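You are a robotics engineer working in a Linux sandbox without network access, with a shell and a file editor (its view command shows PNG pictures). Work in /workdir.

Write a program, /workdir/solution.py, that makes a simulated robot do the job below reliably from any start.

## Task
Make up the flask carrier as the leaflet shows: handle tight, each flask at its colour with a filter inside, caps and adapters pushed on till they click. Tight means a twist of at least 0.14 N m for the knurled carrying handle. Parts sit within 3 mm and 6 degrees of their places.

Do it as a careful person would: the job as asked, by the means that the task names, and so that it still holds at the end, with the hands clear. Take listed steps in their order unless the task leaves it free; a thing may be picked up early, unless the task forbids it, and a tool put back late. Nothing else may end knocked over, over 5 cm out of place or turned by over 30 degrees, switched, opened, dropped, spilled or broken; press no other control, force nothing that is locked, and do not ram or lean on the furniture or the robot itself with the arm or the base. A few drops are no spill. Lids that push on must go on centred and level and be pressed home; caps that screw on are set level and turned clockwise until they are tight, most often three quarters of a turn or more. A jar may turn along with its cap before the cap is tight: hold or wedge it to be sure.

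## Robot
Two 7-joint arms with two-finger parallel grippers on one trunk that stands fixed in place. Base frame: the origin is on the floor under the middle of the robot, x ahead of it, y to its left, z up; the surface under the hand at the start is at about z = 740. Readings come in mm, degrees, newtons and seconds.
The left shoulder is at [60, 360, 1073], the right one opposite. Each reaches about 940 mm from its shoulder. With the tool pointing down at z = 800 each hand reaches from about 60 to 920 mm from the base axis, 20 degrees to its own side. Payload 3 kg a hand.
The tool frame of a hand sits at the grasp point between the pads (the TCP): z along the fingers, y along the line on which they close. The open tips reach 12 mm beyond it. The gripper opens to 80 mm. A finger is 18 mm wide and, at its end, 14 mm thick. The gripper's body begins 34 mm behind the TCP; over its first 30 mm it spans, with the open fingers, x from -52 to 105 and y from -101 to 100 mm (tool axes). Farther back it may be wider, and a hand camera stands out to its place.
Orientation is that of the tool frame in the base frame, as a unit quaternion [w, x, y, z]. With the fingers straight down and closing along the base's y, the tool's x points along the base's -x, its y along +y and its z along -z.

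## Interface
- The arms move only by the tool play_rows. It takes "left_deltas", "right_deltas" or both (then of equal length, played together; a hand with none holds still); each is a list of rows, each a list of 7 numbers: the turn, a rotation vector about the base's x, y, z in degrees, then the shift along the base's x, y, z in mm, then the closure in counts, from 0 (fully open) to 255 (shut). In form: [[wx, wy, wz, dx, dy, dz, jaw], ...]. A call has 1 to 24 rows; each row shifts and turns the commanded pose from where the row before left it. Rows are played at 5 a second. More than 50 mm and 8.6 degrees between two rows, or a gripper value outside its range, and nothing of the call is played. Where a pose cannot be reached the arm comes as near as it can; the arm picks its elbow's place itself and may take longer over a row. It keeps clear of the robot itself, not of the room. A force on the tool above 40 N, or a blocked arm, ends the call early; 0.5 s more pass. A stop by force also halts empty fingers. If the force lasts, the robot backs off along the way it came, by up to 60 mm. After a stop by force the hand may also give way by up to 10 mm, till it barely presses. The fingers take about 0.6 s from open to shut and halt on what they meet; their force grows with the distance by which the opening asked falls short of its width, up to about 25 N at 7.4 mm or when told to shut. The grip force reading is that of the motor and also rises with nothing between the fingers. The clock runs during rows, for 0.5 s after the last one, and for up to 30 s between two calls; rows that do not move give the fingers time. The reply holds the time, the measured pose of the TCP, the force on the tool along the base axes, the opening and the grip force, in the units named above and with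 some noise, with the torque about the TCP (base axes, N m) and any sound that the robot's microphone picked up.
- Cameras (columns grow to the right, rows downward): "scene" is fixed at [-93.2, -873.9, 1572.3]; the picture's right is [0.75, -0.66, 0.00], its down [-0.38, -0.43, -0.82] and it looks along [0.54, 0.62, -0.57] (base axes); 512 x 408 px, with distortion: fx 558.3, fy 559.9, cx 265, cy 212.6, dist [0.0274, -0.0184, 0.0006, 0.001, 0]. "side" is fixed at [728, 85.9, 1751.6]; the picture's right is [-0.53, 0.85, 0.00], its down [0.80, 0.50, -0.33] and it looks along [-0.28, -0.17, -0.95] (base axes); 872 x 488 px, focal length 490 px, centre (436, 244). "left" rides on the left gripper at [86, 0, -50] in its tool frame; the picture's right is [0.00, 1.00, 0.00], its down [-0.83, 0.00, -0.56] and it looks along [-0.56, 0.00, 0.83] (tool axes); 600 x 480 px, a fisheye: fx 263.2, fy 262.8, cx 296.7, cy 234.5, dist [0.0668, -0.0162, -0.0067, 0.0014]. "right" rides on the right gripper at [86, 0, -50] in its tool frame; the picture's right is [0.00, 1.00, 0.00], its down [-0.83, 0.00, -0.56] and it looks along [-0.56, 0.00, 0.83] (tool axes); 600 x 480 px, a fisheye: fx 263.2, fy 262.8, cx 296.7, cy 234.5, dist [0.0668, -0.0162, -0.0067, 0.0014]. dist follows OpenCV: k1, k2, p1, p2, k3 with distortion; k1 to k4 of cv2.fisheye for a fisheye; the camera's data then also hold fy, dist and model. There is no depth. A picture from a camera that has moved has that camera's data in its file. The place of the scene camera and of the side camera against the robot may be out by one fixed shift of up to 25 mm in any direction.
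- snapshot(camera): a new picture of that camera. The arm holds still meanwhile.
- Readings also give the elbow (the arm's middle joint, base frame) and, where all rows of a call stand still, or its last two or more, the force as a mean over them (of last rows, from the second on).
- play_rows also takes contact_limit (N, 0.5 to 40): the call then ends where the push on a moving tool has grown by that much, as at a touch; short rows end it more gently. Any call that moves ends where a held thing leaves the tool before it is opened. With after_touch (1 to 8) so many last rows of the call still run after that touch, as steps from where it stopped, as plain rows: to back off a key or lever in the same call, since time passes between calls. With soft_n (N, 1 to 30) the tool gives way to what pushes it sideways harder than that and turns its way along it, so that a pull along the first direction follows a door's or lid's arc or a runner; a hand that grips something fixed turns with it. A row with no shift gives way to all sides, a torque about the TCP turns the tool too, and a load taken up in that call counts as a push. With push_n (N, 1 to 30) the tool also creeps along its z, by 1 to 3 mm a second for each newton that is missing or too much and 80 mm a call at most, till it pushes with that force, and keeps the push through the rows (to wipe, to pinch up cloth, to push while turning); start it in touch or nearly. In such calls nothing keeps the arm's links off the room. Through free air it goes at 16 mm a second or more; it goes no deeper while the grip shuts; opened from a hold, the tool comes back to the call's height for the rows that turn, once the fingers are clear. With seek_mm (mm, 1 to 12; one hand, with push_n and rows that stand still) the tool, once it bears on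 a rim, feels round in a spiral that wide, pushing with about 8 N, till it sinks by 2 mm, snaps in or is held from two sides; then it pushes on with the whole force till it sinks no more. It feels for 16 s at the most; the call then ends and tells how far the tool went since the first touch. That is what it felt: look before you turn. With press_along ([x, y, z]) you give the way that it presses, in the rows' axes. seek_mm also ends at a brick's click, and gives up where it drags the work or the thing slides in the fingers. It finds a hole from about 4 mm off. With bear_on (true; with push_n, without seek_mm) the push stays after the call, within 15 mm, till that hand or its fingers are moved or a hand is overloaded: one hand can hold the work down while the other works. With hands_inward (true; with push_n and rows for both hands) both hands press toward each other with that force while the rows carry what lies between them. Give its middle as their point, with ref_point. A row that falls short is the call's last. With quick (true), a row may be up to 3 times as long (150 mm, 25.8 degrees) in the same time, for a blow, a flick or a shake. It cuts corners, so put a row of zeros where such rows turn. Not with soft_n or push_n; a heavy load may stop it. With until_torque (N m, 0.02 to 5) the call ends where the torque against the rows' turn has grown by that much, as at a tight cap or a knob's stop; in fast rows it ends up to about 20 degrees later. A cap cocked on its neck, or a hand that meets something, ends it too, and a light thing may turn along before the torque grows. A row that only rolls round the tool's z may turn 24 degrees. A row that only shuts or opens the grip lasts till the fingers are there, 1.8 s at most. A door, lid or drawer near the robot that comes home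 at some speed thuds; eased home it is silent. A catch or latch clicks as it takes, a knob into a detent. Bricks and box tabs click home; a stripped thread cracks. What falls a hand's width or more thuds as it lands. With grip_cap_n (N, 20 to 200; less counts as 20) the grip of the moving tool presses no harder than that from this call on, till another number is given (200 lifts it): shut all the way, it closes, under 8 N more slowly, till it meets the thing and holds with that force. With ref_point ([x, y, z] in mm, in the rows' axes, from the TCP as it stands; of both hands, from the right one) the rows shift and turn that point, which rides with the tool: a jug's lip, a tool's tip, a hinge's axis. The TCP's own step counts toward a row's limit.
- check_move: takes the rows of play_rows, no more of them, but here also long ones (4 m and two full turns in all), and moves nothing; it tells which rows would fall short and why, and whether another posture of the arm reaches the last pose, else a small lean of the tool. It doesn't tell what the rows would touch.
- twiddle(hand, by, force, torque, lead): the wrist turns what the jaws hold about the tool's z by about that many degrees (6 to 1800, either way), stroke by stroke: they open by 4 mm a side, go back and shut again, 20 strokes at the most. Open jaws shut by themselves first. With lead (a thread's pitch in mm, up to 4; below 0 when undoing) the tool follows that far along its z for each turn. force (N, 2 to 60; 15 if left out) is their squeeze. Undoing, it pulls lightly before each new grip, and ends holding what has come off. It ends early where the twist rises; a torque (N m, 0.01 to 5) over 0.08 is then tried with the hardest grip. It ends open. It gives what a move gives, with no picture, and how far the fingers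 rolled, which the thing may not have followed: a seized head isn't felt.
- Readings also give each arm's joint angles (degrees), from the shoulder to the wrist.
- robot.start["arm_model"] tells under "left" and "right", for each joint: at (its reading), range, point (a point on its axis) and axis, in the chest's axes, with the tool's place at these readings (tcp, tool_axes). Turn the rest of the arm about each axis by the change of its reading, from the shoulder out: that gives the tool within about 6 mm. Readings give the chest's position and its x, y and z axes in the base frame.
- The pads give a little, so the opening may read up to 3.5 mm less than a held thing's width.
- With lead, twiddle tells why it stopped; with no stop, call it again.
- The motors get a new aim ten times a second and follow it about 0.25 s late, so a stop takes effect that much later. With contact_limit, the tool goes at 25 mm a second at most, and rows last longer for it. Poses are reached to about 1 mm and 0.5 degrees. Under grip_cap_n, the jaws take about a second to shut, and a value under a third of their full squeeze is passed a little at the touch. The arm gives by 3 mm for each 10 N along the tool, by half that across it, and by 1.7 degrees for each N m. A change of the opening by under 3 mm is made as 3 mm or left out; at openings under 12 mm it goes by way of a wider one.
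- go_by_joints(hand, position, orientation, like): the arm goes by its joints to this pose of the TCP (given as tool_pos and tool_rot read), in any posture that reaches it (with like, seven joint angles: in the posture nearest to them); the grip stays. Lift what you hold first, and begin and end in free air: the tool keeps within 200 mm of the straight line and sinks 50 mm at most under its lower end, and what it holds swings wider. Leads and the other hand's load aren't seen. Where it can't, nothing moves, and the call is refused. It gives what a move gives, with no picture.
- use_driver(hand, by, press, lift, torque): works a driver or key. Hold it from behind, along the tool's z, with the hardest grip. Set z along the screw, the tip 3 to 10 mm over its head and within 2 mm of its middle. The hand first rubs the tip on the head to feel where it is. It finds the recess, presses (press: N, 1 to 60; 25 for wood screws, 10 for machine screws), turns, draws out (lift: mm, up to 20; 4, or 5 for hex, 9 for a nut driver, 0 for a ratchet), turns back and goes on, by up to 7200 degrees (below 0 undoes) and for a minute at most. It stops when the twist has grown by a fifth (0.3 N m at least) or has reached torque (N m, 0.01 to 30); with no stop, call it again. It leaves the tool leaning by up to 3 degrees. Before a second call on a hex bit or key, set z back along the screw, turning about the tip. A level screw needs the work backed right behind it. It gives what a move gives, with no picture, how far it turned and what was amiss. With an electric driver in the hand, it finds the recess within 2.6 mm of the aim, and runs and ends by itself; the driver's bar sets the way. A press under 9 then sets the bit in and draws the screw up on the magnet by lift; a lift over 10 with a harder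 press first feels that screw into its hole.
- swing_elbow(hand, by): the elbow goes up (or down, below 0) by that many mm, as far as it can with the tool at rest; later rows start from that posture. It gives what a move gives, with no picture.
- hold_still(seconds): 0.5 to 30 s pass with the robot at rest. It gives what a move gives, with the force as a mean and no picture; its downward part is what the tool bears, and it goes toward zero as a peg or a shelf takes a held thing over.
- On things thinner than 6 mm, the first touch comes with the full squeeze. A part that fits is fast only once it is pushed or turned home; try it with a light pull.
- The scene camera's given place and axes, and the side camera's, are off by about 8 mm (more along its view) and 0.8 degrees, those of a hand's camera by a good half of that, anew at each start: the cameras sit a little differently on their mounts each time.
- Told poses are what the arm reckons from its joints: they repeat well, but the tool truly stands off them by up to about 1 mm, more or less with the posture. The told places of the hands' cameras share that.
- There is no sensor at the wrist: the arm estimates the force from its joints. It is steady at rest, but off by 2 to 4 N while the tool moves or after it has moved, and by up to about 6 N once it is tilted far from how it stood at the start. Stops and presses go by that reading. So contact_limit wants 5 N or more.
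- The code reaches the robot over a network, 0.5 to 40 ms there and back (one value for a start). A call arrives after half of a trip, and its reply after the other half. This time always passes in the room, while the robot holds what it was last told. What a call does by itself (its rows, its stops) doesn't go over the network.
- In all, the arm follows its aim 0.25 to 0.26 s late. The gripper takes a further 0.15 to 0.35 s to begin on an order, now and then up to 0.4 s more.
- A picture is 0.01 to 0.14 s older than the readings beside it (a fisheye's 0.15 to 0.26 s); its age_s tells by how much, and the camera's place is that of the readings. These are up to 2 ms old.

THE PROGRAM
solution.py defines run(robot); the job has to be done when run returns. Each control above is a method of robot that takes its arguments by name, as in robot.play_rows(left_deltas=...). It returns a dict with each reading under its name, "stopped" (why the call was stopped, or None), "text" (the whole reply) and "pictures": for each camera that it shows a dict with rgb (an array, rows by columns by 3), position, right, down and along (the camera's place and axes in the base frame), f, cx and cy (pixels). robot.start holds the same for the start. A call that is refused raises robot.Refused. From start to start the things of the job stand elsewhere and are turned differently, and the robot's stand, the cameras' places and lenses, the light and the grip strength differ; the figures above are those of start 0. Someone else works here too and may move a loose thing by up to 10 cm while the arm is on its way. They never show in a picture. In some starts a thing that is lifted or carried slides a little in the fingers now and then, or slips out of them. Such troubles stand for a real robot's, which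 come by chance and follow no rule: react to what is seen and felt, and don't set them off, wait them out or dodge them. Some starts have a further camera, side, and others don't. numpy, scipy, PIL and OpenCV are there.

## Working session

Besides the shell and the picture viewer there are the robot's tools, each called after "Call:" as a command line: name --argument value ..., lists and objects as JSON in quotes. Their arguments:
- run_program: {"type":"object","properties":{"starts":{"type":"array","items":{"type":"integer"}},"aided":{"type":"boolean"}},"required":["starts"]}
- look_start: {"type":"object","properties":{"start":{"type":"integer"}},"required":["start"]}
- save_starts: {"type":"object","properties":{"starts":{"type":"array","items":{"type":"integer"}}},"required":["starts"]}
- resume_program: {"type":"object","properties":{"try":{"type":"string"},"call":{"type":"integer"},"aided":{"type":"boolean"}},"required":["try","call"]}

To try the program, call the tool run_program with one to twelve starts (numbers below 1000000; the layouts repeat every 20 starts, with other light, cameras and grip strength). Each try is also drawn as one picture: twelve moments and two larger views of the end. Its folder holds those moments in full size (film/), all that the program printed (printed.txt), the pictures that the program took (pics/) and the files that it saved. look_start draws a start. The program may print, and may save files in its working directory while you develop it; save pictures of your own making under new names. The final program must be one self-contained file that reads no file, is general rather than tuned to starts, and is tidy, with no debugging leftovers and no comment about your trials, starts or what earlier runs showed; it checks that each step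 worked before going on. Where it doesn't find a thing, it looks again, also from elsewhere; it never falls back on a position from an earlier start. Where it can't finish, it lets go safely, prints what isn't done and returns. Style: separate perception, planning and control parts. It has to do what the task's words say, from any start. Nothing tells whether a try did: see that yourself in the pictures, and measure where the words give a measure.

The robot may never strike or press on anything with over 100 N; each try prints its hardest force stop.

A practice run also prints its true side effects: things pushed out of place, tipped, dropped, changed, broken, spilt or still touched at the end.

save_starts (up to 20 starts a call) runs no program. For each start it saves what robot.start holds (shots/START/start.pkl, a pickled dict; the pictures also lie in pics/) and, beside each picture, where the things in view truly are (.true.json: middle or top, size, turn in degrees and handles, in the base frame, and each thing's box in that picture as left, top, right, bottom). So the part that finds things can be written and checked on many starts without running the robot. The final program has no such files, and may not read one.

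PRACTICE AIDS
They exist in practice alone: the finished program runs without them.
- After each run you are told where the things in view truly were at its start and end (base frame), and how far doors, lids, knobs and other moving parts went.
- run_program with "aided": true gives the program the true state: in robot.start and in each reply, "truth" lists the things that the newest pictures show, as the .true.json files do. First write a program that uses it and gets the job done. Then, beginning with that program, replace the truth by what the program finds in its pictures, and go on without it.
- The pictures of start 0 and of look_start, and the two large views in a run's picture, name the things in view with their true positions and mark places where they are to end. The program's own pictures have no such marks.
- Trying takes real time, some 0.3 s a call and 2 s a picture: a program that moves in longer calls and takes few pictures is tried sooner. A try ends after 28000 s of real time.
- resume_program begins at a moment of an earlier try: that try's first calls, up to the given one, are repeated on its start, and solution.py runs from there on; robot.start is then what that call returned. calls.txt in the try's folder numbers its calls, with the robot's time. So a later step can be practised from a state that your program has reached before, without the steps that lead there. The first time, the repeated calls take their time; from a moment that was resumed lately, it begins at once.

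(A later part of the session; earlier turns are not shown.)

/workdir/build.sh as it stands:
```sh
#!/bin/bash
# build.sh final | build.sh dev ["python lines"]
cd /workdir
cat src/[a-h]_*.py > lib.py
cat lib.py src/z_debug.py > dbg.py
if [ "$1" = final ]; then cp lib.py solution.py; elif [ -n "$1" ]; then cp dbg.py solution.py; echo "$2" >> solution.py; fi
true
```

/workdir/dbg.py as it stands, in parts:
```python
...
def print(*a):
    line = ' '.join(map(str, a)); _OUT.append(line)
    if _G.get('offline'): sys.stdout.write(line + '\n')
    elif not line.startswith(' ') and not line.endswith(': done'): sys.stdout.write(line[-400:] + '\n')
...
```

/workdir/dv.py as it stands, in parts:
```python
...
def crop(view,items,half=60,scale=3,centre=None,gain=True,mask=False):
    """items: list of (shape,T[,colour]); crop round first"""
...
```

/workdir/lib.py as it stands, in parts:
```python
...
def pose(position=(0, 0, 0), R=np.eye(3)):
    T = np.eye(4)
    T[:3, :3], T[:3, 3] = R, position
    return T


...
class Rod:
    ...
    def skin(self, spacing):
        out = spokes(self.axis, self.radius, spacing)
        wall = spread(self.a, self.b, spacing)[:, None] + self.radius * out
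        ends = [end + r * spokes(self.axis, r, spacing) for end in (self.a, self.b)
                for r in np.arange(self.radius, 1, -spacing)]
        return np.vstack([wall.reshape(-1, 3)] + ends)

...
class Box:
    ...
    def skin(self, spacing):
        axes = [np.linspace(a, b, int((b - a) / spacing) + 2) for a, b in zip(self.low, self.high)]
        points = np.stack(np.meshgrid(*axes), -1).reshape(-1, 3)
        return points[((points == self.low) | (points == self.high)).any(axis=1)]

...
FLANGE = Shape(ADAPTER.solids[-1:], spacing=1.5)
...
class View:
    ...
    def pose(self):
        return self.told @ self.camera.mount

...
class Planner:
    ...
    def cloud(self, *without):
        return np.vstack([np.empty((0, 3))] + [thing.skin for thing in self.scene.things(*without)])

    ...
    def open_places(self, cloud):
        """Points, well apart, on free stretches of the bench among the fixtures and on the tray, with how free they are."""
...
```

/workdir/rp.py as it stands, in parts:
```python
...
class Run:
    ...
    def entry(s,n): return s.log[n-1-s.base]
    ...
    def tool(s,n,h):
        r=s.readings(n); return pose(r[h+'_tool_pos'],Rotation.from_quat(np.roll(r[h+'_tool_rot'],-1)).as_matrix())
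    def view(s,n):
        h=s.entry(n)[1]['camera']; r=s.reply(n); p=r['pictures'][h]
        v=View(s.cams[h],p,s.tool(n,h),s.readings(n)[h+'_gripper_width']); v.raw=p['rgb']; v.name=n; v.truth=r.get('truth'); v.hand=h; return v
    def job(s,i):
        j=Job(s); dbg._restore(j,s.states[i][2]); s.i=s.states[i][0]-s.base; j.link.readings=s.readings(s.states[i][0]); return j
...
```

```bash
cd /workdir && cat dv.py; cat t16.py | head -60; ls *.py; ls shots | head -30
```

```text
import sys, time, pickle, glob
import lib
from lib import *
from dev_common import shots, label, grid as mosaic, truth as layout_truth
np.set_printoptions(precision=1,suppress=True,linewidth=170)
NOM=pose((86,0,-50),np.column_stack([[0,1,0],unit(np.array([-.8272,0,-.5619])),unit(np.array([-.5619,0,.8272]))]))
def mkviews(S,opening=80):
    cams={};V={}
    for n,(_,c,p,r) in S.items():
        if c in('left','right'):
            cam=cams.setdefault(c,None) or Camera(p); cams[c]=cam
            told=pose(p['position'],Rotation.from_matrix(np.column_stack([p['right'],p['down'],p['along']])).as_matrix())
            V[n]=View(cam,p,told@inverse(NOM),opening.get(n,80) if isinstance(opening,dict) else opening); V[n].raw=p['rgb']; V[n].hand=c; V[n].name=n
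    return cams,V
def crop(view,items,half=60,scale=3,centre=None,gain=True,mask=False):
    """items: list of (shape,T[,colour]); crop round first"""
    sh,T=items[0][:2]
    c=apply(T,sh.middle) if centre is None else centre
    uv=view.project(c); hp=half*263/np.linalg.norm(c-view.eye); s=scale*60/hp
    n=int(2*60*scale)
    M=np.array([[-s,0,n/2+s*uv[0]],[0,-s,n/2+s*uv[1]]])
    raw=view.raw if hasattr(view,'raw') else view.rgb.astype(np.uint8)
    im=cv2.warpAffine(np.ascontiguousarray(raw[:,:,::-1]),M,(n,n),flags=cv2.INTER_CUBIC)
    if gain: im=(255*(im/max(1,np.percentile(im,99.5))).clip(0,1)**.7).astype(np.uint8)
    for it in items:
        P=visible_contour(view,it[0],it[1])[0]
        if not len(P): continue
        for q in view.project(P)@M[:,:2].T+M[:,2]:
            cv2.circle(im,(int(q[0]*8),int(q[1]*8)),8,it[2] if len(it)>2 else (255,0,255),-1,cv2.LINE_AA,3)
    return label(im,getattr(view,'name',''))
def whole(view,items,scale=1):
    raw=view.raw if hasattr(view,'raw') else view.rgb.astype(np.uint8)
    im=cv2.resize(np.ascontiguousarray(raw[:,:,::-1]),None,fx=scale,fy=scale)
    for it in items:
        P=visible_contour(view,it[0],it[1])[0]
        if not len(P): continue
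        for q in (view.project(P)+.5)*scale-.5: cv2.circle(im,(int(q[0]*8),int(q[1]*8)),5,it[2] if len(it)>2 else (255,0,255),-1,cv2.LINE_AA,3)
    return label(im[::-1,::-1],getattr(view,'name',''))
def tpose(t,h):
    return pose(np.array(t['centre'])-h/2*Z,turn(Z,t['yaw']))
STARTS=[20,21,22,25,26,29,30,31,36,37]
def survey(s):
    S=shots(f'012_start{s}'); cams,V=mkviews(S)
    tr=S['start'][3]['truth']; C=tpose([t for t in tr if 'carrier' in t['name']][0],36)
    for h in cams:
        vs=[V[h+str(i)] for i in range(5)]; find_pads(cams[h],vs[:2]); cams[h].first=cams[h].mount.copy(); calibrate(cams[h],vs,C)
    return cams,V,tr,C
def ortho(v,x0,x1,y0,y1,z,res=.5,step=20):
    u,w=np.meshgrid(np.arange(x0,x1,res),np.arange(y1,y0,-res))
    uv=v.project(np.dstack([u,w,0*u+z])).astype(np.float32)
    im=cv2.remap(np.ascontiguousarray(v.raw[:,:,::-1]),uv,None,cv2.INTER_CUBIC); im=(255*(im/255)**.7).astype(np.uint8)
    for k in np.arange(np.ceil(x0/step)*step,x1,step):
        c=int((k-x0)/res); cv2.line(im,(c,0),(c,8),(0,0,255),1); cv2.putText(im,str(int(k)),(c-10,20),0,.35,(0,0,255),1)
    for k in np.arange(np.ceil(y0/step)*step,y1,step):
        c=int((y1-k)/res); cv2.line(im,(0,c),(8,c),(0,0,255),1); cv2.putText(im,str(int(k)),(10,c+3),0,.35,(0,0,255),1)
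    return im
from rp import *
import time
R=Run('015')
for i in (4,10):
    j=R.job(i); P=j.planner
    for col in COLOURS:
        if (ADAPTER_KIND,col) in j.scene.seated: continue
        t=time.time(); S=P.seatable(ADAPTER_KIND,col); print(col,f'{time.time()-t:.2f}',{s:{g.tilt:int(c) for g,c in S[s].items()} for s in S})
        for th in j.scene.loose:
            t=time.time(); g=P.plan(th,S); print('   ',th.middle,th.in_hole,f'{time.time()-t:.2f}s',g and dbg._g(g))
dbg.py
dev_common.py
dv.py
e1.py
explore1.py
lib.py
rp.py
solution.py
st.py
sub.py
t1.py
t10.py
t11.py
t12.py
t13.py
t14.py
t15.py
t16.py
t17.py
t2.py
t3.py
t4.py
t5.py
t5b.py
t6.py
t7.py
t8.py
t9.py
u1.py
xlib.py
0
1
10
11
12
13
14
15
16
17
18
19
2
3
4
5
6
7
8
9
```

```bash
cd /workdir && cat > t18.py <<'E'
from rp import *
R=Run('016')
print([ (n,R.entry(n)[1]['camera']) for n in R.snaps if 905<n<960])
j=R.job(16); th=j.scene.loose[-1]; print(th.pose, j.scene.tray.pose)
ims=[]
for n in [n for n in R.snaps if 905<n<960]:
    v=R.view(n); t=[t for t in v.truth if 'adapter' in t['name']]
    c=min(t,key=lambda t:np.linalg.norm(np.array(t['centre'])-v.tool[:3,3]))
    ims.append(crop(v,[(FLANGE,pose((0,0,0)))],half=70,scale=3,centre=np.array(c['centre'],float)))
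cv2.imwrite('v/a.png',mosaic(ims,4))
E
./build.sh; python3 t18.py; sed -n 1,40p dev_common.py
```

```text
[(906, 'right'), (908, 'right'), (909, 'right'), (916, 'left'), (918, 'left'), (924, 'left'), (926, 'left'), (927, 'left'), (932, 'left'), (933, 'right'), (935, 'left'), (936, 'right'), (945, 'right'), (951, 'right'), (953, 'right')]
[[  -0.    -0.     1.   496.6]
 [  -0.    -1.    -0.  -290.5]
 [   1.    -0.     0.   763.5]
 [   0.     0.     0.     1. ]] [[   1.     0.    -0.   648.6]
 [  -0.     1.     0.  -304.5]
 [   0.    -0.     1.   740. ]
 [   0.     0.     0.     1. ]]
import pickle, json, glob, numpy as np, cv2
def load(s): return pickle.load(open(f'/workdir/shots/{s}/start.pkl','rb'))
def truth(s):
    out={}
    for f in glob.glob(f'/workdir/shots/{s}/pics/*.true.json'):
        for t in json.load(open(f))['things']:
            out[(t['name'],tuple(t['centre']))]=t
    return sorted(out.values(),key=lambda t:t['name'])
def rays(p,uv):
    uv=np.asarray(uv,float).reshape(-1,1,2)
    K=np.array([[p['f'],0,p['cx']],[0,p.get('fy',p['f']),p['cy']],[0,0,1]])
    if p.get('model')=='fisheye': n=cv2.fisheye.undistortPoints(uv,K,np.array(p['dist'],float))
    else: n=cv2.undistortPoints(uv,K,np.array(p.get('dist',[0]*5),float))
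    n=n.reshape(-1,2); d=n[:,:1]*p['right']+n[:,1:]*p['down']+p['along']
    return d/np.linalg.norm(d,axis=1,keepdims=True)
def proj(p,P):
    P=np.asarray(P,float); sh=P.shape[:-1]; d=P.reshape(-1,3)-p['position']
    x,y,z=d@p['right'],d@p['down'],d@p['along']
    if p.get('model')=='fisheye':
        r=np.hypot(x,y)+1e-9; t=np.arctan2(r,z); k=p['dist']; t2=t*t
        s=t*(1+t2*(k[0]+t2*(k[1]+t2*(k[2]+t2*k[3]))))/r; a,b=x*s,y*s
    else:
        a,b=x/z,y/z
        if 'dist' in p:
            k=p['dist']; r2=a*a+b*b; s=1+r2*(k[0]+r2*(k[1]+r2*k[4])); a,b=a*s+2*k[2]*a*b+k[3]*(r2+2*a*a),b*s+k[2]*(r2+2*b*b)+2*k[3]*a*b
    return np.stack([a*p['f']+p['cx'],b*p.get('fy',p['f'])+p['cy']],-1).reshape(*sh,2)
def tri(obs):
    A=np.zeros((3,3));b=np.zeros(3)
    for p,uv in obs:
        d=rays(p,uv)[0];M=np.eye(3)-np.outer(d,d);A+=M;b+=M@p['position']
    return np.linalg.solve(A,b)
def ortho(p,o,ex,ey,w,h,res):
    u,v=np.meshgrid(np.arange(0,w,res),np.arange(0,h,res))
    uv=proj(p,np.array(o)+u[...,None]*np.array(ex)+v[...,None]*np.array(ey)).astype(np.float32)
    return cv2.remap(np.ascontiguousarray(p['rgb'][:,:,::-1]),uv[...,0],uv[...,1],cv2.INTER_CUBIC)
def shots(run): return {s[0]:s for s in pickle.load(open(glob.glob(f'/workdir/runs/{run}*')[0]+'/shots.pkl','rb'))}
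def label(im,t):
    im=np.ascontiguousarray(im); cv2.putText(im,str(t),(4,16),0,.55,(0,255,255),1,cv2.LINE_AA); return im
def grid(ims,n):
    h=max(i.shape[0] for i in ims); w=max(i.shape[1] for i in ims)
```

View /workdir/v/a.png

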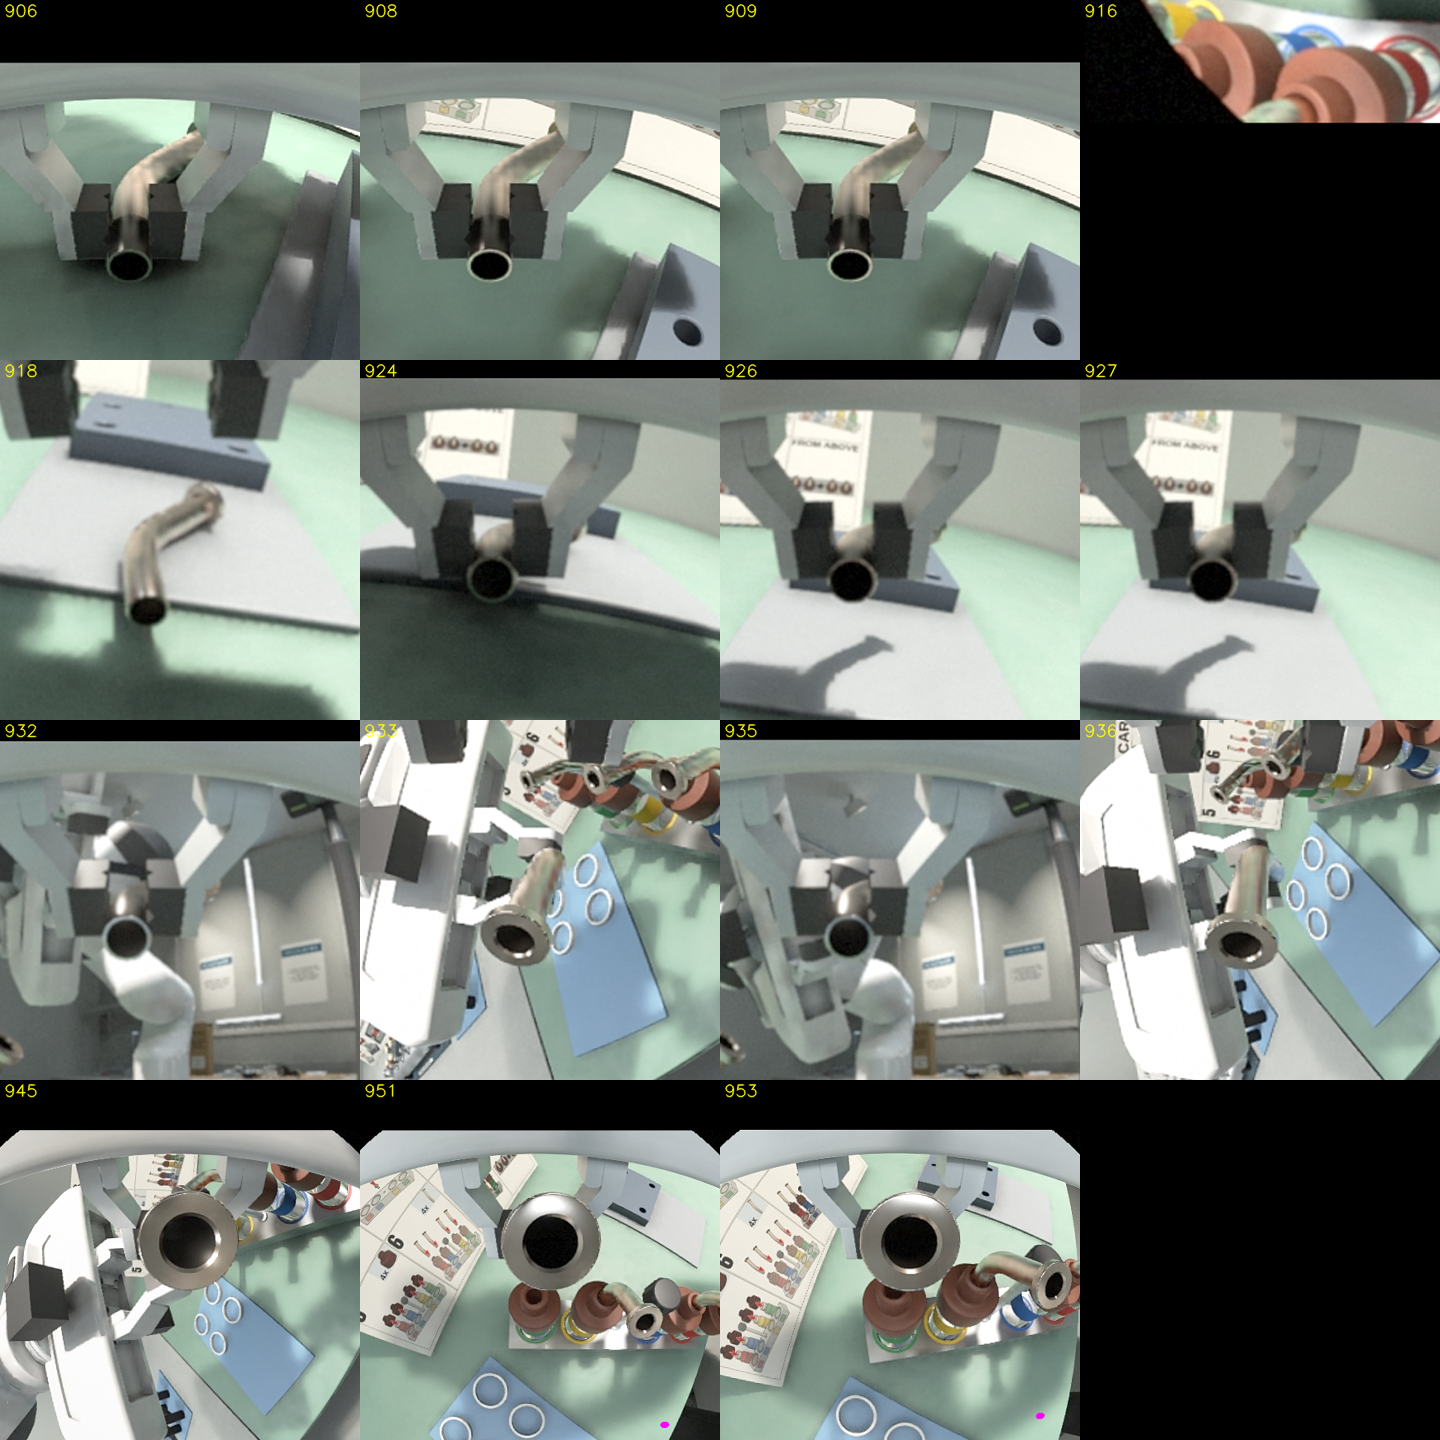

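```bash
cd /workdir && grep "carrier True" runs/016_start2/debug.txt | cut -c1-150 | head -14; cat > t18.py <<'E'
from rp import *
R=Run('016')
for n in range(909,915):
    e=R.entry(n); print(n,e[0],R.tool(n,'right')[:3,3],R.tool(n,'right')[:3,2].round(2), e[2].get('stopped'), {k:v for k,v in e[1].items() if 'deltas' not in k})
j=R.job(15); a=j.arms['right']
j=R.job(16); th=j.scene.loose[-1]
print(th.skin[:,2].min())
print(j.planner.open_places(j.planner.cloud(th)))
E
python3 t18.py; cat runs/016_start2/printed.txt | tail -30 | cut -c1-250
```

```text
   #543 t816 carrier True q 0.76 yaw 27.6 at [630.6 -34.9 758. ] tilt 0.0 | err [-1.4  0.1 -0. ] true tilt 0
   #545 t818 carrier True q 0.78 yaw 27.6 at [630.6 -34.4 758. ] tilt 0.0 | err [-1.4  0.6 -0. ] true tilt 0
   #650 t984 carrier True q 0.78 yaw 27.8 at [630.5 -36.3 758. ] tilt 0.0 | err [-1.5 -1.3 -0. ] true tilt 0
   #652 t985 carrier True q 0.72 yaw 27.8 at [630.2 -35.9 758. ] tilt 0.0 | err [-1.8 -0.9 -0. ] true tilt 0
   #751 t1140 carrier True q 0.68 yaw 27.9 at [630.8 -36.5 758. ] tilt 0.0 | err [-1.2 -1.5 -0. ] true tilt 0
   #796 t1199 carrier True q 0.68 yaw 27.8 at [630.8 -36.4 758. ] tilt 0.0 | err [-1.2 -1.4 -0. ] true tilt 0
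   #798 t1200 carrier True q 0.69 yaw 27.9 at [630.8 -36.8 758. ] tilt 0.0 | err [-1.2 -1.8 -0. ] true tilt 0
   #843 t1259 carrier True q 0.69 yaw 27.9 at [630.8 -36.8 758. ] tilt 0.0 | err [-1.2 -1.8 -0. ] true tilt 0
   #845 t1260 carrier True q 0.69 yaw 27.9 at [630.9 -36.7 758. ] tilt 0.0 | err [-1.1 -1.7 -0. ] true tilt 0
   #951 t1411 carrier True q 0.75 yaw 27.7 at [631.2 -36.1 758. ] tilt 0.0 | err [-0.8 -1.1 -0. ] true tilt 0
   #953 t1413 carrier True q 0.73 yaw 27.8 at [631.1 -36.2 758. ] tilt 0.0 | err [-0.9 -1.2 -0. ] true tilt 0
   #971 t1447 carrier True q 0.71 yaw 27.8 at [630.9 -35.7 758. ] tilt 0.0 | err [-1.1 -0.7 -0. ] true tilt 0
   #973 t1449 carrier True q 0.73 yaw 27.8 at [631.5 -36.2 758. ] tilt 0.0 | err [-0.5 -1.2 -0. ] true tilt 0
   #994 t1487 carrier True q 0.74 yaw 27.7 at [631.2 -35.5 758. ] tilt 0.0 | err [-0.8 -0.5 -0. ] true tilt 0
909 snapshot [ 691.1 -187.3  809.7] [-0.1 -0.1 -1. ] None {'camera': 'right'}
910 play_rows [ 507.5 -292.7  800.1] [-0.   0.3 -0.9] None {}
911 play_rows [ 509.2 -293.   771.2] [-0.   0.3 -0.9] None {'contact_limit': 8.0}
912 play_rows [ 509.2 -293.1  771.2] [-0.   0.3 -0.9] None {}
913 play_rows [ 510.5 -311.6  827.1] [-0.   0.3 -0.9] None {}
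914 play_rows [ 399.7 -520.  1080.8] [-0.  0. -1.] None {}
754.3612028863066
(array([[ 709.9, -498.1,  740. ],
       [ 569.9, -478.1,  740. ],
       [ 669.9, -148.1,  740. ],
       [ 769.9, -458.1,  740. ],
       [ 759.9,  -98.1,  740. ],
       [ 639.9, -508.1,  740. ],
       [ 809.9, -528.1,  740. ],
       [ 529.9,   41.9,  740. ],
       [ 799.9, -158.1,  740. ],
       [ 539.9, -308.1,  746. ],
       [ 589.9, -168.1,  740. ],
       [ 669.9, -438.1,  740. ],
       [ 599.9,   51.9,  740. ],
       [ 809.9,  -48.1,  740. ],
       [ 819.9,  281.9,  740. ],
       [ 809.9,   41.9,  740. ],
       [ 819.9, -408.1,  740. ],
       [ 729.9, -188.1,  740. ],
       [ 819.9,  161.9,  740. ],
       [ 529.9, -418.1,  740. ],
       [ 599.9, -268.1,  746. ],
       [ 819.9, -228.1,  740. ],
       [ 819.9, -328.1,  740. ],
       [ 739.9,  281.9,  740. ]]), array([80. , 80. , 80. , 80. , 80. , 80. , 80. , 75.8, 75.2, 70. , 62.9, 60.1, 57.4, 57.2, 54.2, 49.4, 48.7, 43. , 41. , 40.2, 40. , 38.4, 38.3, 36.2]))
adapter at blue: the hand touched 3 mm early
adapter at yellow: the part slipped out of the hand
adapter at yellow: it has shifted in the hand
adapter at yellow: it has shifted in the hand
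adapter at green: it stuck 19 mm above its seat
adapter at green: it stuck 19 mm above its seat
adapter at green: it stuck 19 mm above its seat
adapter at green: it stuck 19 mm above its seat
adapter at green: it stuck 19 mm above its seat
adapter at green: it stuck 18 mm above its seat
adapter at green: it stuck 18 mm above its seat
adapter at green: it stuck 18 mm above its seat
adapter at green: it stuck 18 mm above its seat
adapter at green: it stuck 18 mm above its seat
adapter at green: it stuck 18 mm above its seat
adapter at green: it stuck 18 mm above its seat
adapter at green: it stuck 18 mm above its seat
Stopping: the adapter at green could not be put in place
Not done: adapter at green
```

```bash
cd /workdir && cat > t18.py <<'E'
from rp import *
R=Run('016')
for a,b,h in ((548,574,'right'),(655,675,'left'),(956,969,'right')):
  for n in range(a,b):
    e=R.entry(n)
    if e[0]=='snapshot': continue
    r=e[2]; print(n,R.tool(n,h)[:3,3],np.array(r.get(h+'_mean force',[np.nan]*3)),np.round(r[h+'_torque'],2).tolist(),r[h+'_gripper_width'],r.get('heard',''),{k:v for k,v in e[1].items() if 'deltas' not in k})
  print()
E
python3 t18.py; grep -h "held q" runs/014_start*/debug.txt runs/015_start2/debug.txt 2>/dev/null | awk '{print $5}' | sort -n | uniq -c | awk '{printf "%s:%s ",$2,$1}'
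```

```text
548 [535.3 -85.5 934.9] [nan nan nan] [0.07, 0.26, 0.08] 11.6  {}
549 [535.9 -85.8 933.4] [nan nan nan] [0.07, 0.19, 0.07] 11.6  {}
550 [535.6 -85.5 932.4] [2.3 1.1 0.5] [0.04, 0.21, 0.1] 11.6  {}
551 [535.6 -85.7 930.1] [2.8 1.1 0.3] [0.05, 0.26, 0.08] 11.6  {}
552 [535.7 -85.5 929.4] [2.2 0.6 3.6] [0.12, 0.27, 0.08] 11.6  {}
553 [536.2 -85.3 929.3] [1.7 0.7 8.1] [0.17, 0.29, 0.08] 11.6  {}
554 [536.6 -85.6 929.2] [ 1.6  1.1 10.6] [0.16, 0.32, 0.08] 11.6  {}
555 [533.4 -84.  929.5] [1.8 1.5 4.1] [0.16, 0.19, 0.02] 11.6  {'push_n': 5.0, 'seek_mm': 4.5, 'press_along': [0, 0, -1]}
556 [533.3 -84.  929.4] [1.9 1.6 6.2] [0.14, 0.17, 0.01] 11.6  {}
557 [532.2 -83.4 925.1] [ 1.7  1.  -0.8] [0.12, 0.15, 0.02] 11.6  {}
558 [532.6 -83.7 923.8] [1.5 1.  1. ] [0.1, 0.1, 0.03] 11.6  {}
559 [533.1 -83.9 922. ] [1.8 1.2 5.5] [0.04, 0.08, 0.06] 11.6  {}
560 [533.3 -84.5 919.2] [1.5 1.1 4.4] [-0.01, 0.04, 0.03] 11.6  {}
561 [533.5 -84.8 916.9] [1.3 0.5 8.4] [0.02, -0.03, 0.0] 11.6  {}
562 [533.8 -84.8 916.8] [ 1.  -0.  11.1] [0.04, -0.1, -0.05] 11.6  {}
563 [534.3 -85.1 916.5] [ 1.1 -0.4 13.2] [0.0, -0.1, -0.05] 11.6  {}
564 [534.7 -85.1 916. ] [ 0.9 -0.8 15.1] [-0.01, -0.11, -0.04] 11.6  {}
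565 [534.4 -85.3 915.5] [ 1.1 -0.8 15.5] [0.0, -0.08, -0.01] 11.6  {}
566 [535.1 -85.  914.8] [ 0.8 -1.2 16.9] [-0.02, -0.11, -0.02] 11.6  {}
567 [535.  -85.1 914. ] [ 1.6 -1.5 18.2] [-0.06, -0.04, -0.01] 11.6  {}
568 [534.1 -84.5 910.1] [ 2.2 -1.1 13.2] [-0.14, 0.02, 0.02] 11.6 snap {}
569 [534.4 -84.4 910. ] [ 2.  -1.  11.6] [-0.12, 0.03, 0.01] 11.6  {}
570 [534.4 -85.  909.9] [ 2.2 -0.8 13.9] [-0.12, 0.03, -0.01] 11.6  {}
571 [534.8 -85.1 909.5] [ 3.  -1.1 17.4] [-0.12, 0.1, 0.0] 11.6  {}
572 [534.  -84.4 909.9] [ 3.2 -0.8  7.4] [-0.17, 0.02, -0.02] 11.6  {}
573 [534.2 -84.7 910. ] [ 1.5  0.9 -0.7] [0.02, 0.17, -0.03] 21.6  {}

655 [587.7 -58.4 935.9] [nan nan nan] [-0.04, 0.02, -0.05] 11.6  {}
656 [587.8 -58.4 935.1] [nan nan nan] [0.05, -0.1, -0.05] 11.6  {}
657 [588.  -58.4 934.2] [-1.2  1.  -0.8] [0.01, -0.04, 0.02] 11.6  {}
658 [587.5 -57.8 932.1] [-1.2 -0.1 -0.8] [0.16, -0.03, -0.07] 11.6  {}
659 [587.7 -57.9 930. ] [-1.4 -0.2 -0.2] [0.14, -0.1, -0.07] 11.6  {}
660 [587.9 -57.8 928.1] [-2.   0.3 -0.5] [0.04, -0.19, -0.09] 11.6  {}
661 [587.7 -57.7 926. ] [-2.3 -0.3 -0.5] [0.15, -0.31, -0.07] 11.6  {}
662 [587.7 -58.  924.3] [-2.   0.2 -0.7] [0.16, -0.26, -0.04] 11.6  {}
663 [588.  -58.2 922.6] [-1.5 -0.7  2.9] [0.29, -0.18, -0.02] 11.6  {}
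664 [587.8 -57.9 918. ] [-1.5  0.2  2. ] [0.15, -0.21, 0.0] 11.6  {}
665 [588.2 -58.4 916.6] [-1.9  0.9  5.8] [0.12, -0.22, 0.04] 11.6  {}
666 [588.4 -58.8 915.6] [-2.   1.2  9. ] [0.12, -0.17, 0.03] 11.6  {}
667 [588.3 -58.8 915.3] [-1.9  1.3  9.7] [0.14, -0.18, 0.02] 11.6  {}
668 [588.2 -58.8 915.2] [-1.9  1.1 11.3] [0.17, -0.19, 0.01] 11.6  {}
669 [588.6 -58.6 914.7] [-2.4  0.1 13.6] [0.19, -0.19, 0.03] 11.6  {}
670 [588.2 -58.5 910.6] [-1.   1.1  8.4] [0.05, -0.08, 0.06] 11.6 snap {}
671 [588.3 -58.7 910.5] [-0.7  1.3 10.7] [0.05, -0.07, 0.06] 11.6  {}
672 [588.6 -58.5 910.5] [-1.2  1.3 12.2] [0.05, -0.03, 0.07] 11.6  {}
673 [588.7 -59.  910.4] [-1.7  1.  14. ] [0.16, -0.07, 0.04] 11.6  {}
674 [588.2 -58.4 910.4] [-0.5  1.2  6.8] [0.01, -0.19, 0.09] 11.6  {}

956 [727.4  11.6 933.7] [nan nan nan] [-0.17, 0.24, -0.02] 12.0  {}
957 [727.2  11.6 933.6] [nan nan nan] [-0.23, 0.25, -0.03] 12.0  {}
958 [727.3  11.4 932.4] [ 1.9  2.7 -1.3] [-0.24, 0.22, -0.03] 12.0  {}
959 [727.3  11.4 929.9] [ 2.2  2.3 -1.2] [-0.2, 0.27, -0.04] 12.0  {}
960 [727.3  11.5 927.8] [ 2.2  2.2 -0.8] [-0.16, 0.22, -0.07] 12.0  {}
961 [727.2  11.4 926.8] [2.4 1.6 1.4] [-0.18, 0.21, -0.03] 12.0  {}
962 [727.5  11.4 926.6] [2.1 1.4 5.1] [-0.2, 0.2, -0.06] 12.0  {}
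963 [728.2  11.5 926.4] [1.8 1.3 6.8] [-0.18, 0.24, -0.04] 12.0  {}
964 [727.8  11.4 926.3] [1.9 0.9 9.7] [-0.16, 0.15, -0.08] 12.0  {}
965 [726.9  14.4 926.4] [1.4 1.8 5.6] [-0.18, 0.01, -0.13] 12.0  {'push_n': 5.0, 'seek_mm': 4.5, 'press_along': [0, 0, -1]}
966 [727.1  14.3 926.4] [0.7 2.  6.6] [-0.2, 0.02, -0.12] 12.0  {}
967 [727.5  14.4 926.3] [0.6 2.1 7.8] [-0.21, 0.04, -0.12] 12.0  {}
968 [727.5  14.2 926.3] [0.9 2.1 4.8] [-0.19, 0.05, -0.12] 12.0  {}

0.21:1 0.25:1 0.32:1 0.41:1 0.45:2 0.48:1 0.52:1 0.53:2 0.54:1 0.56:1 0.57:1 0.58:1 0.59:1 0.60:1 0.64:1 0.67:1 0.69:1 0.70:1 0.71:2 0.74:1 0.78:1 
```

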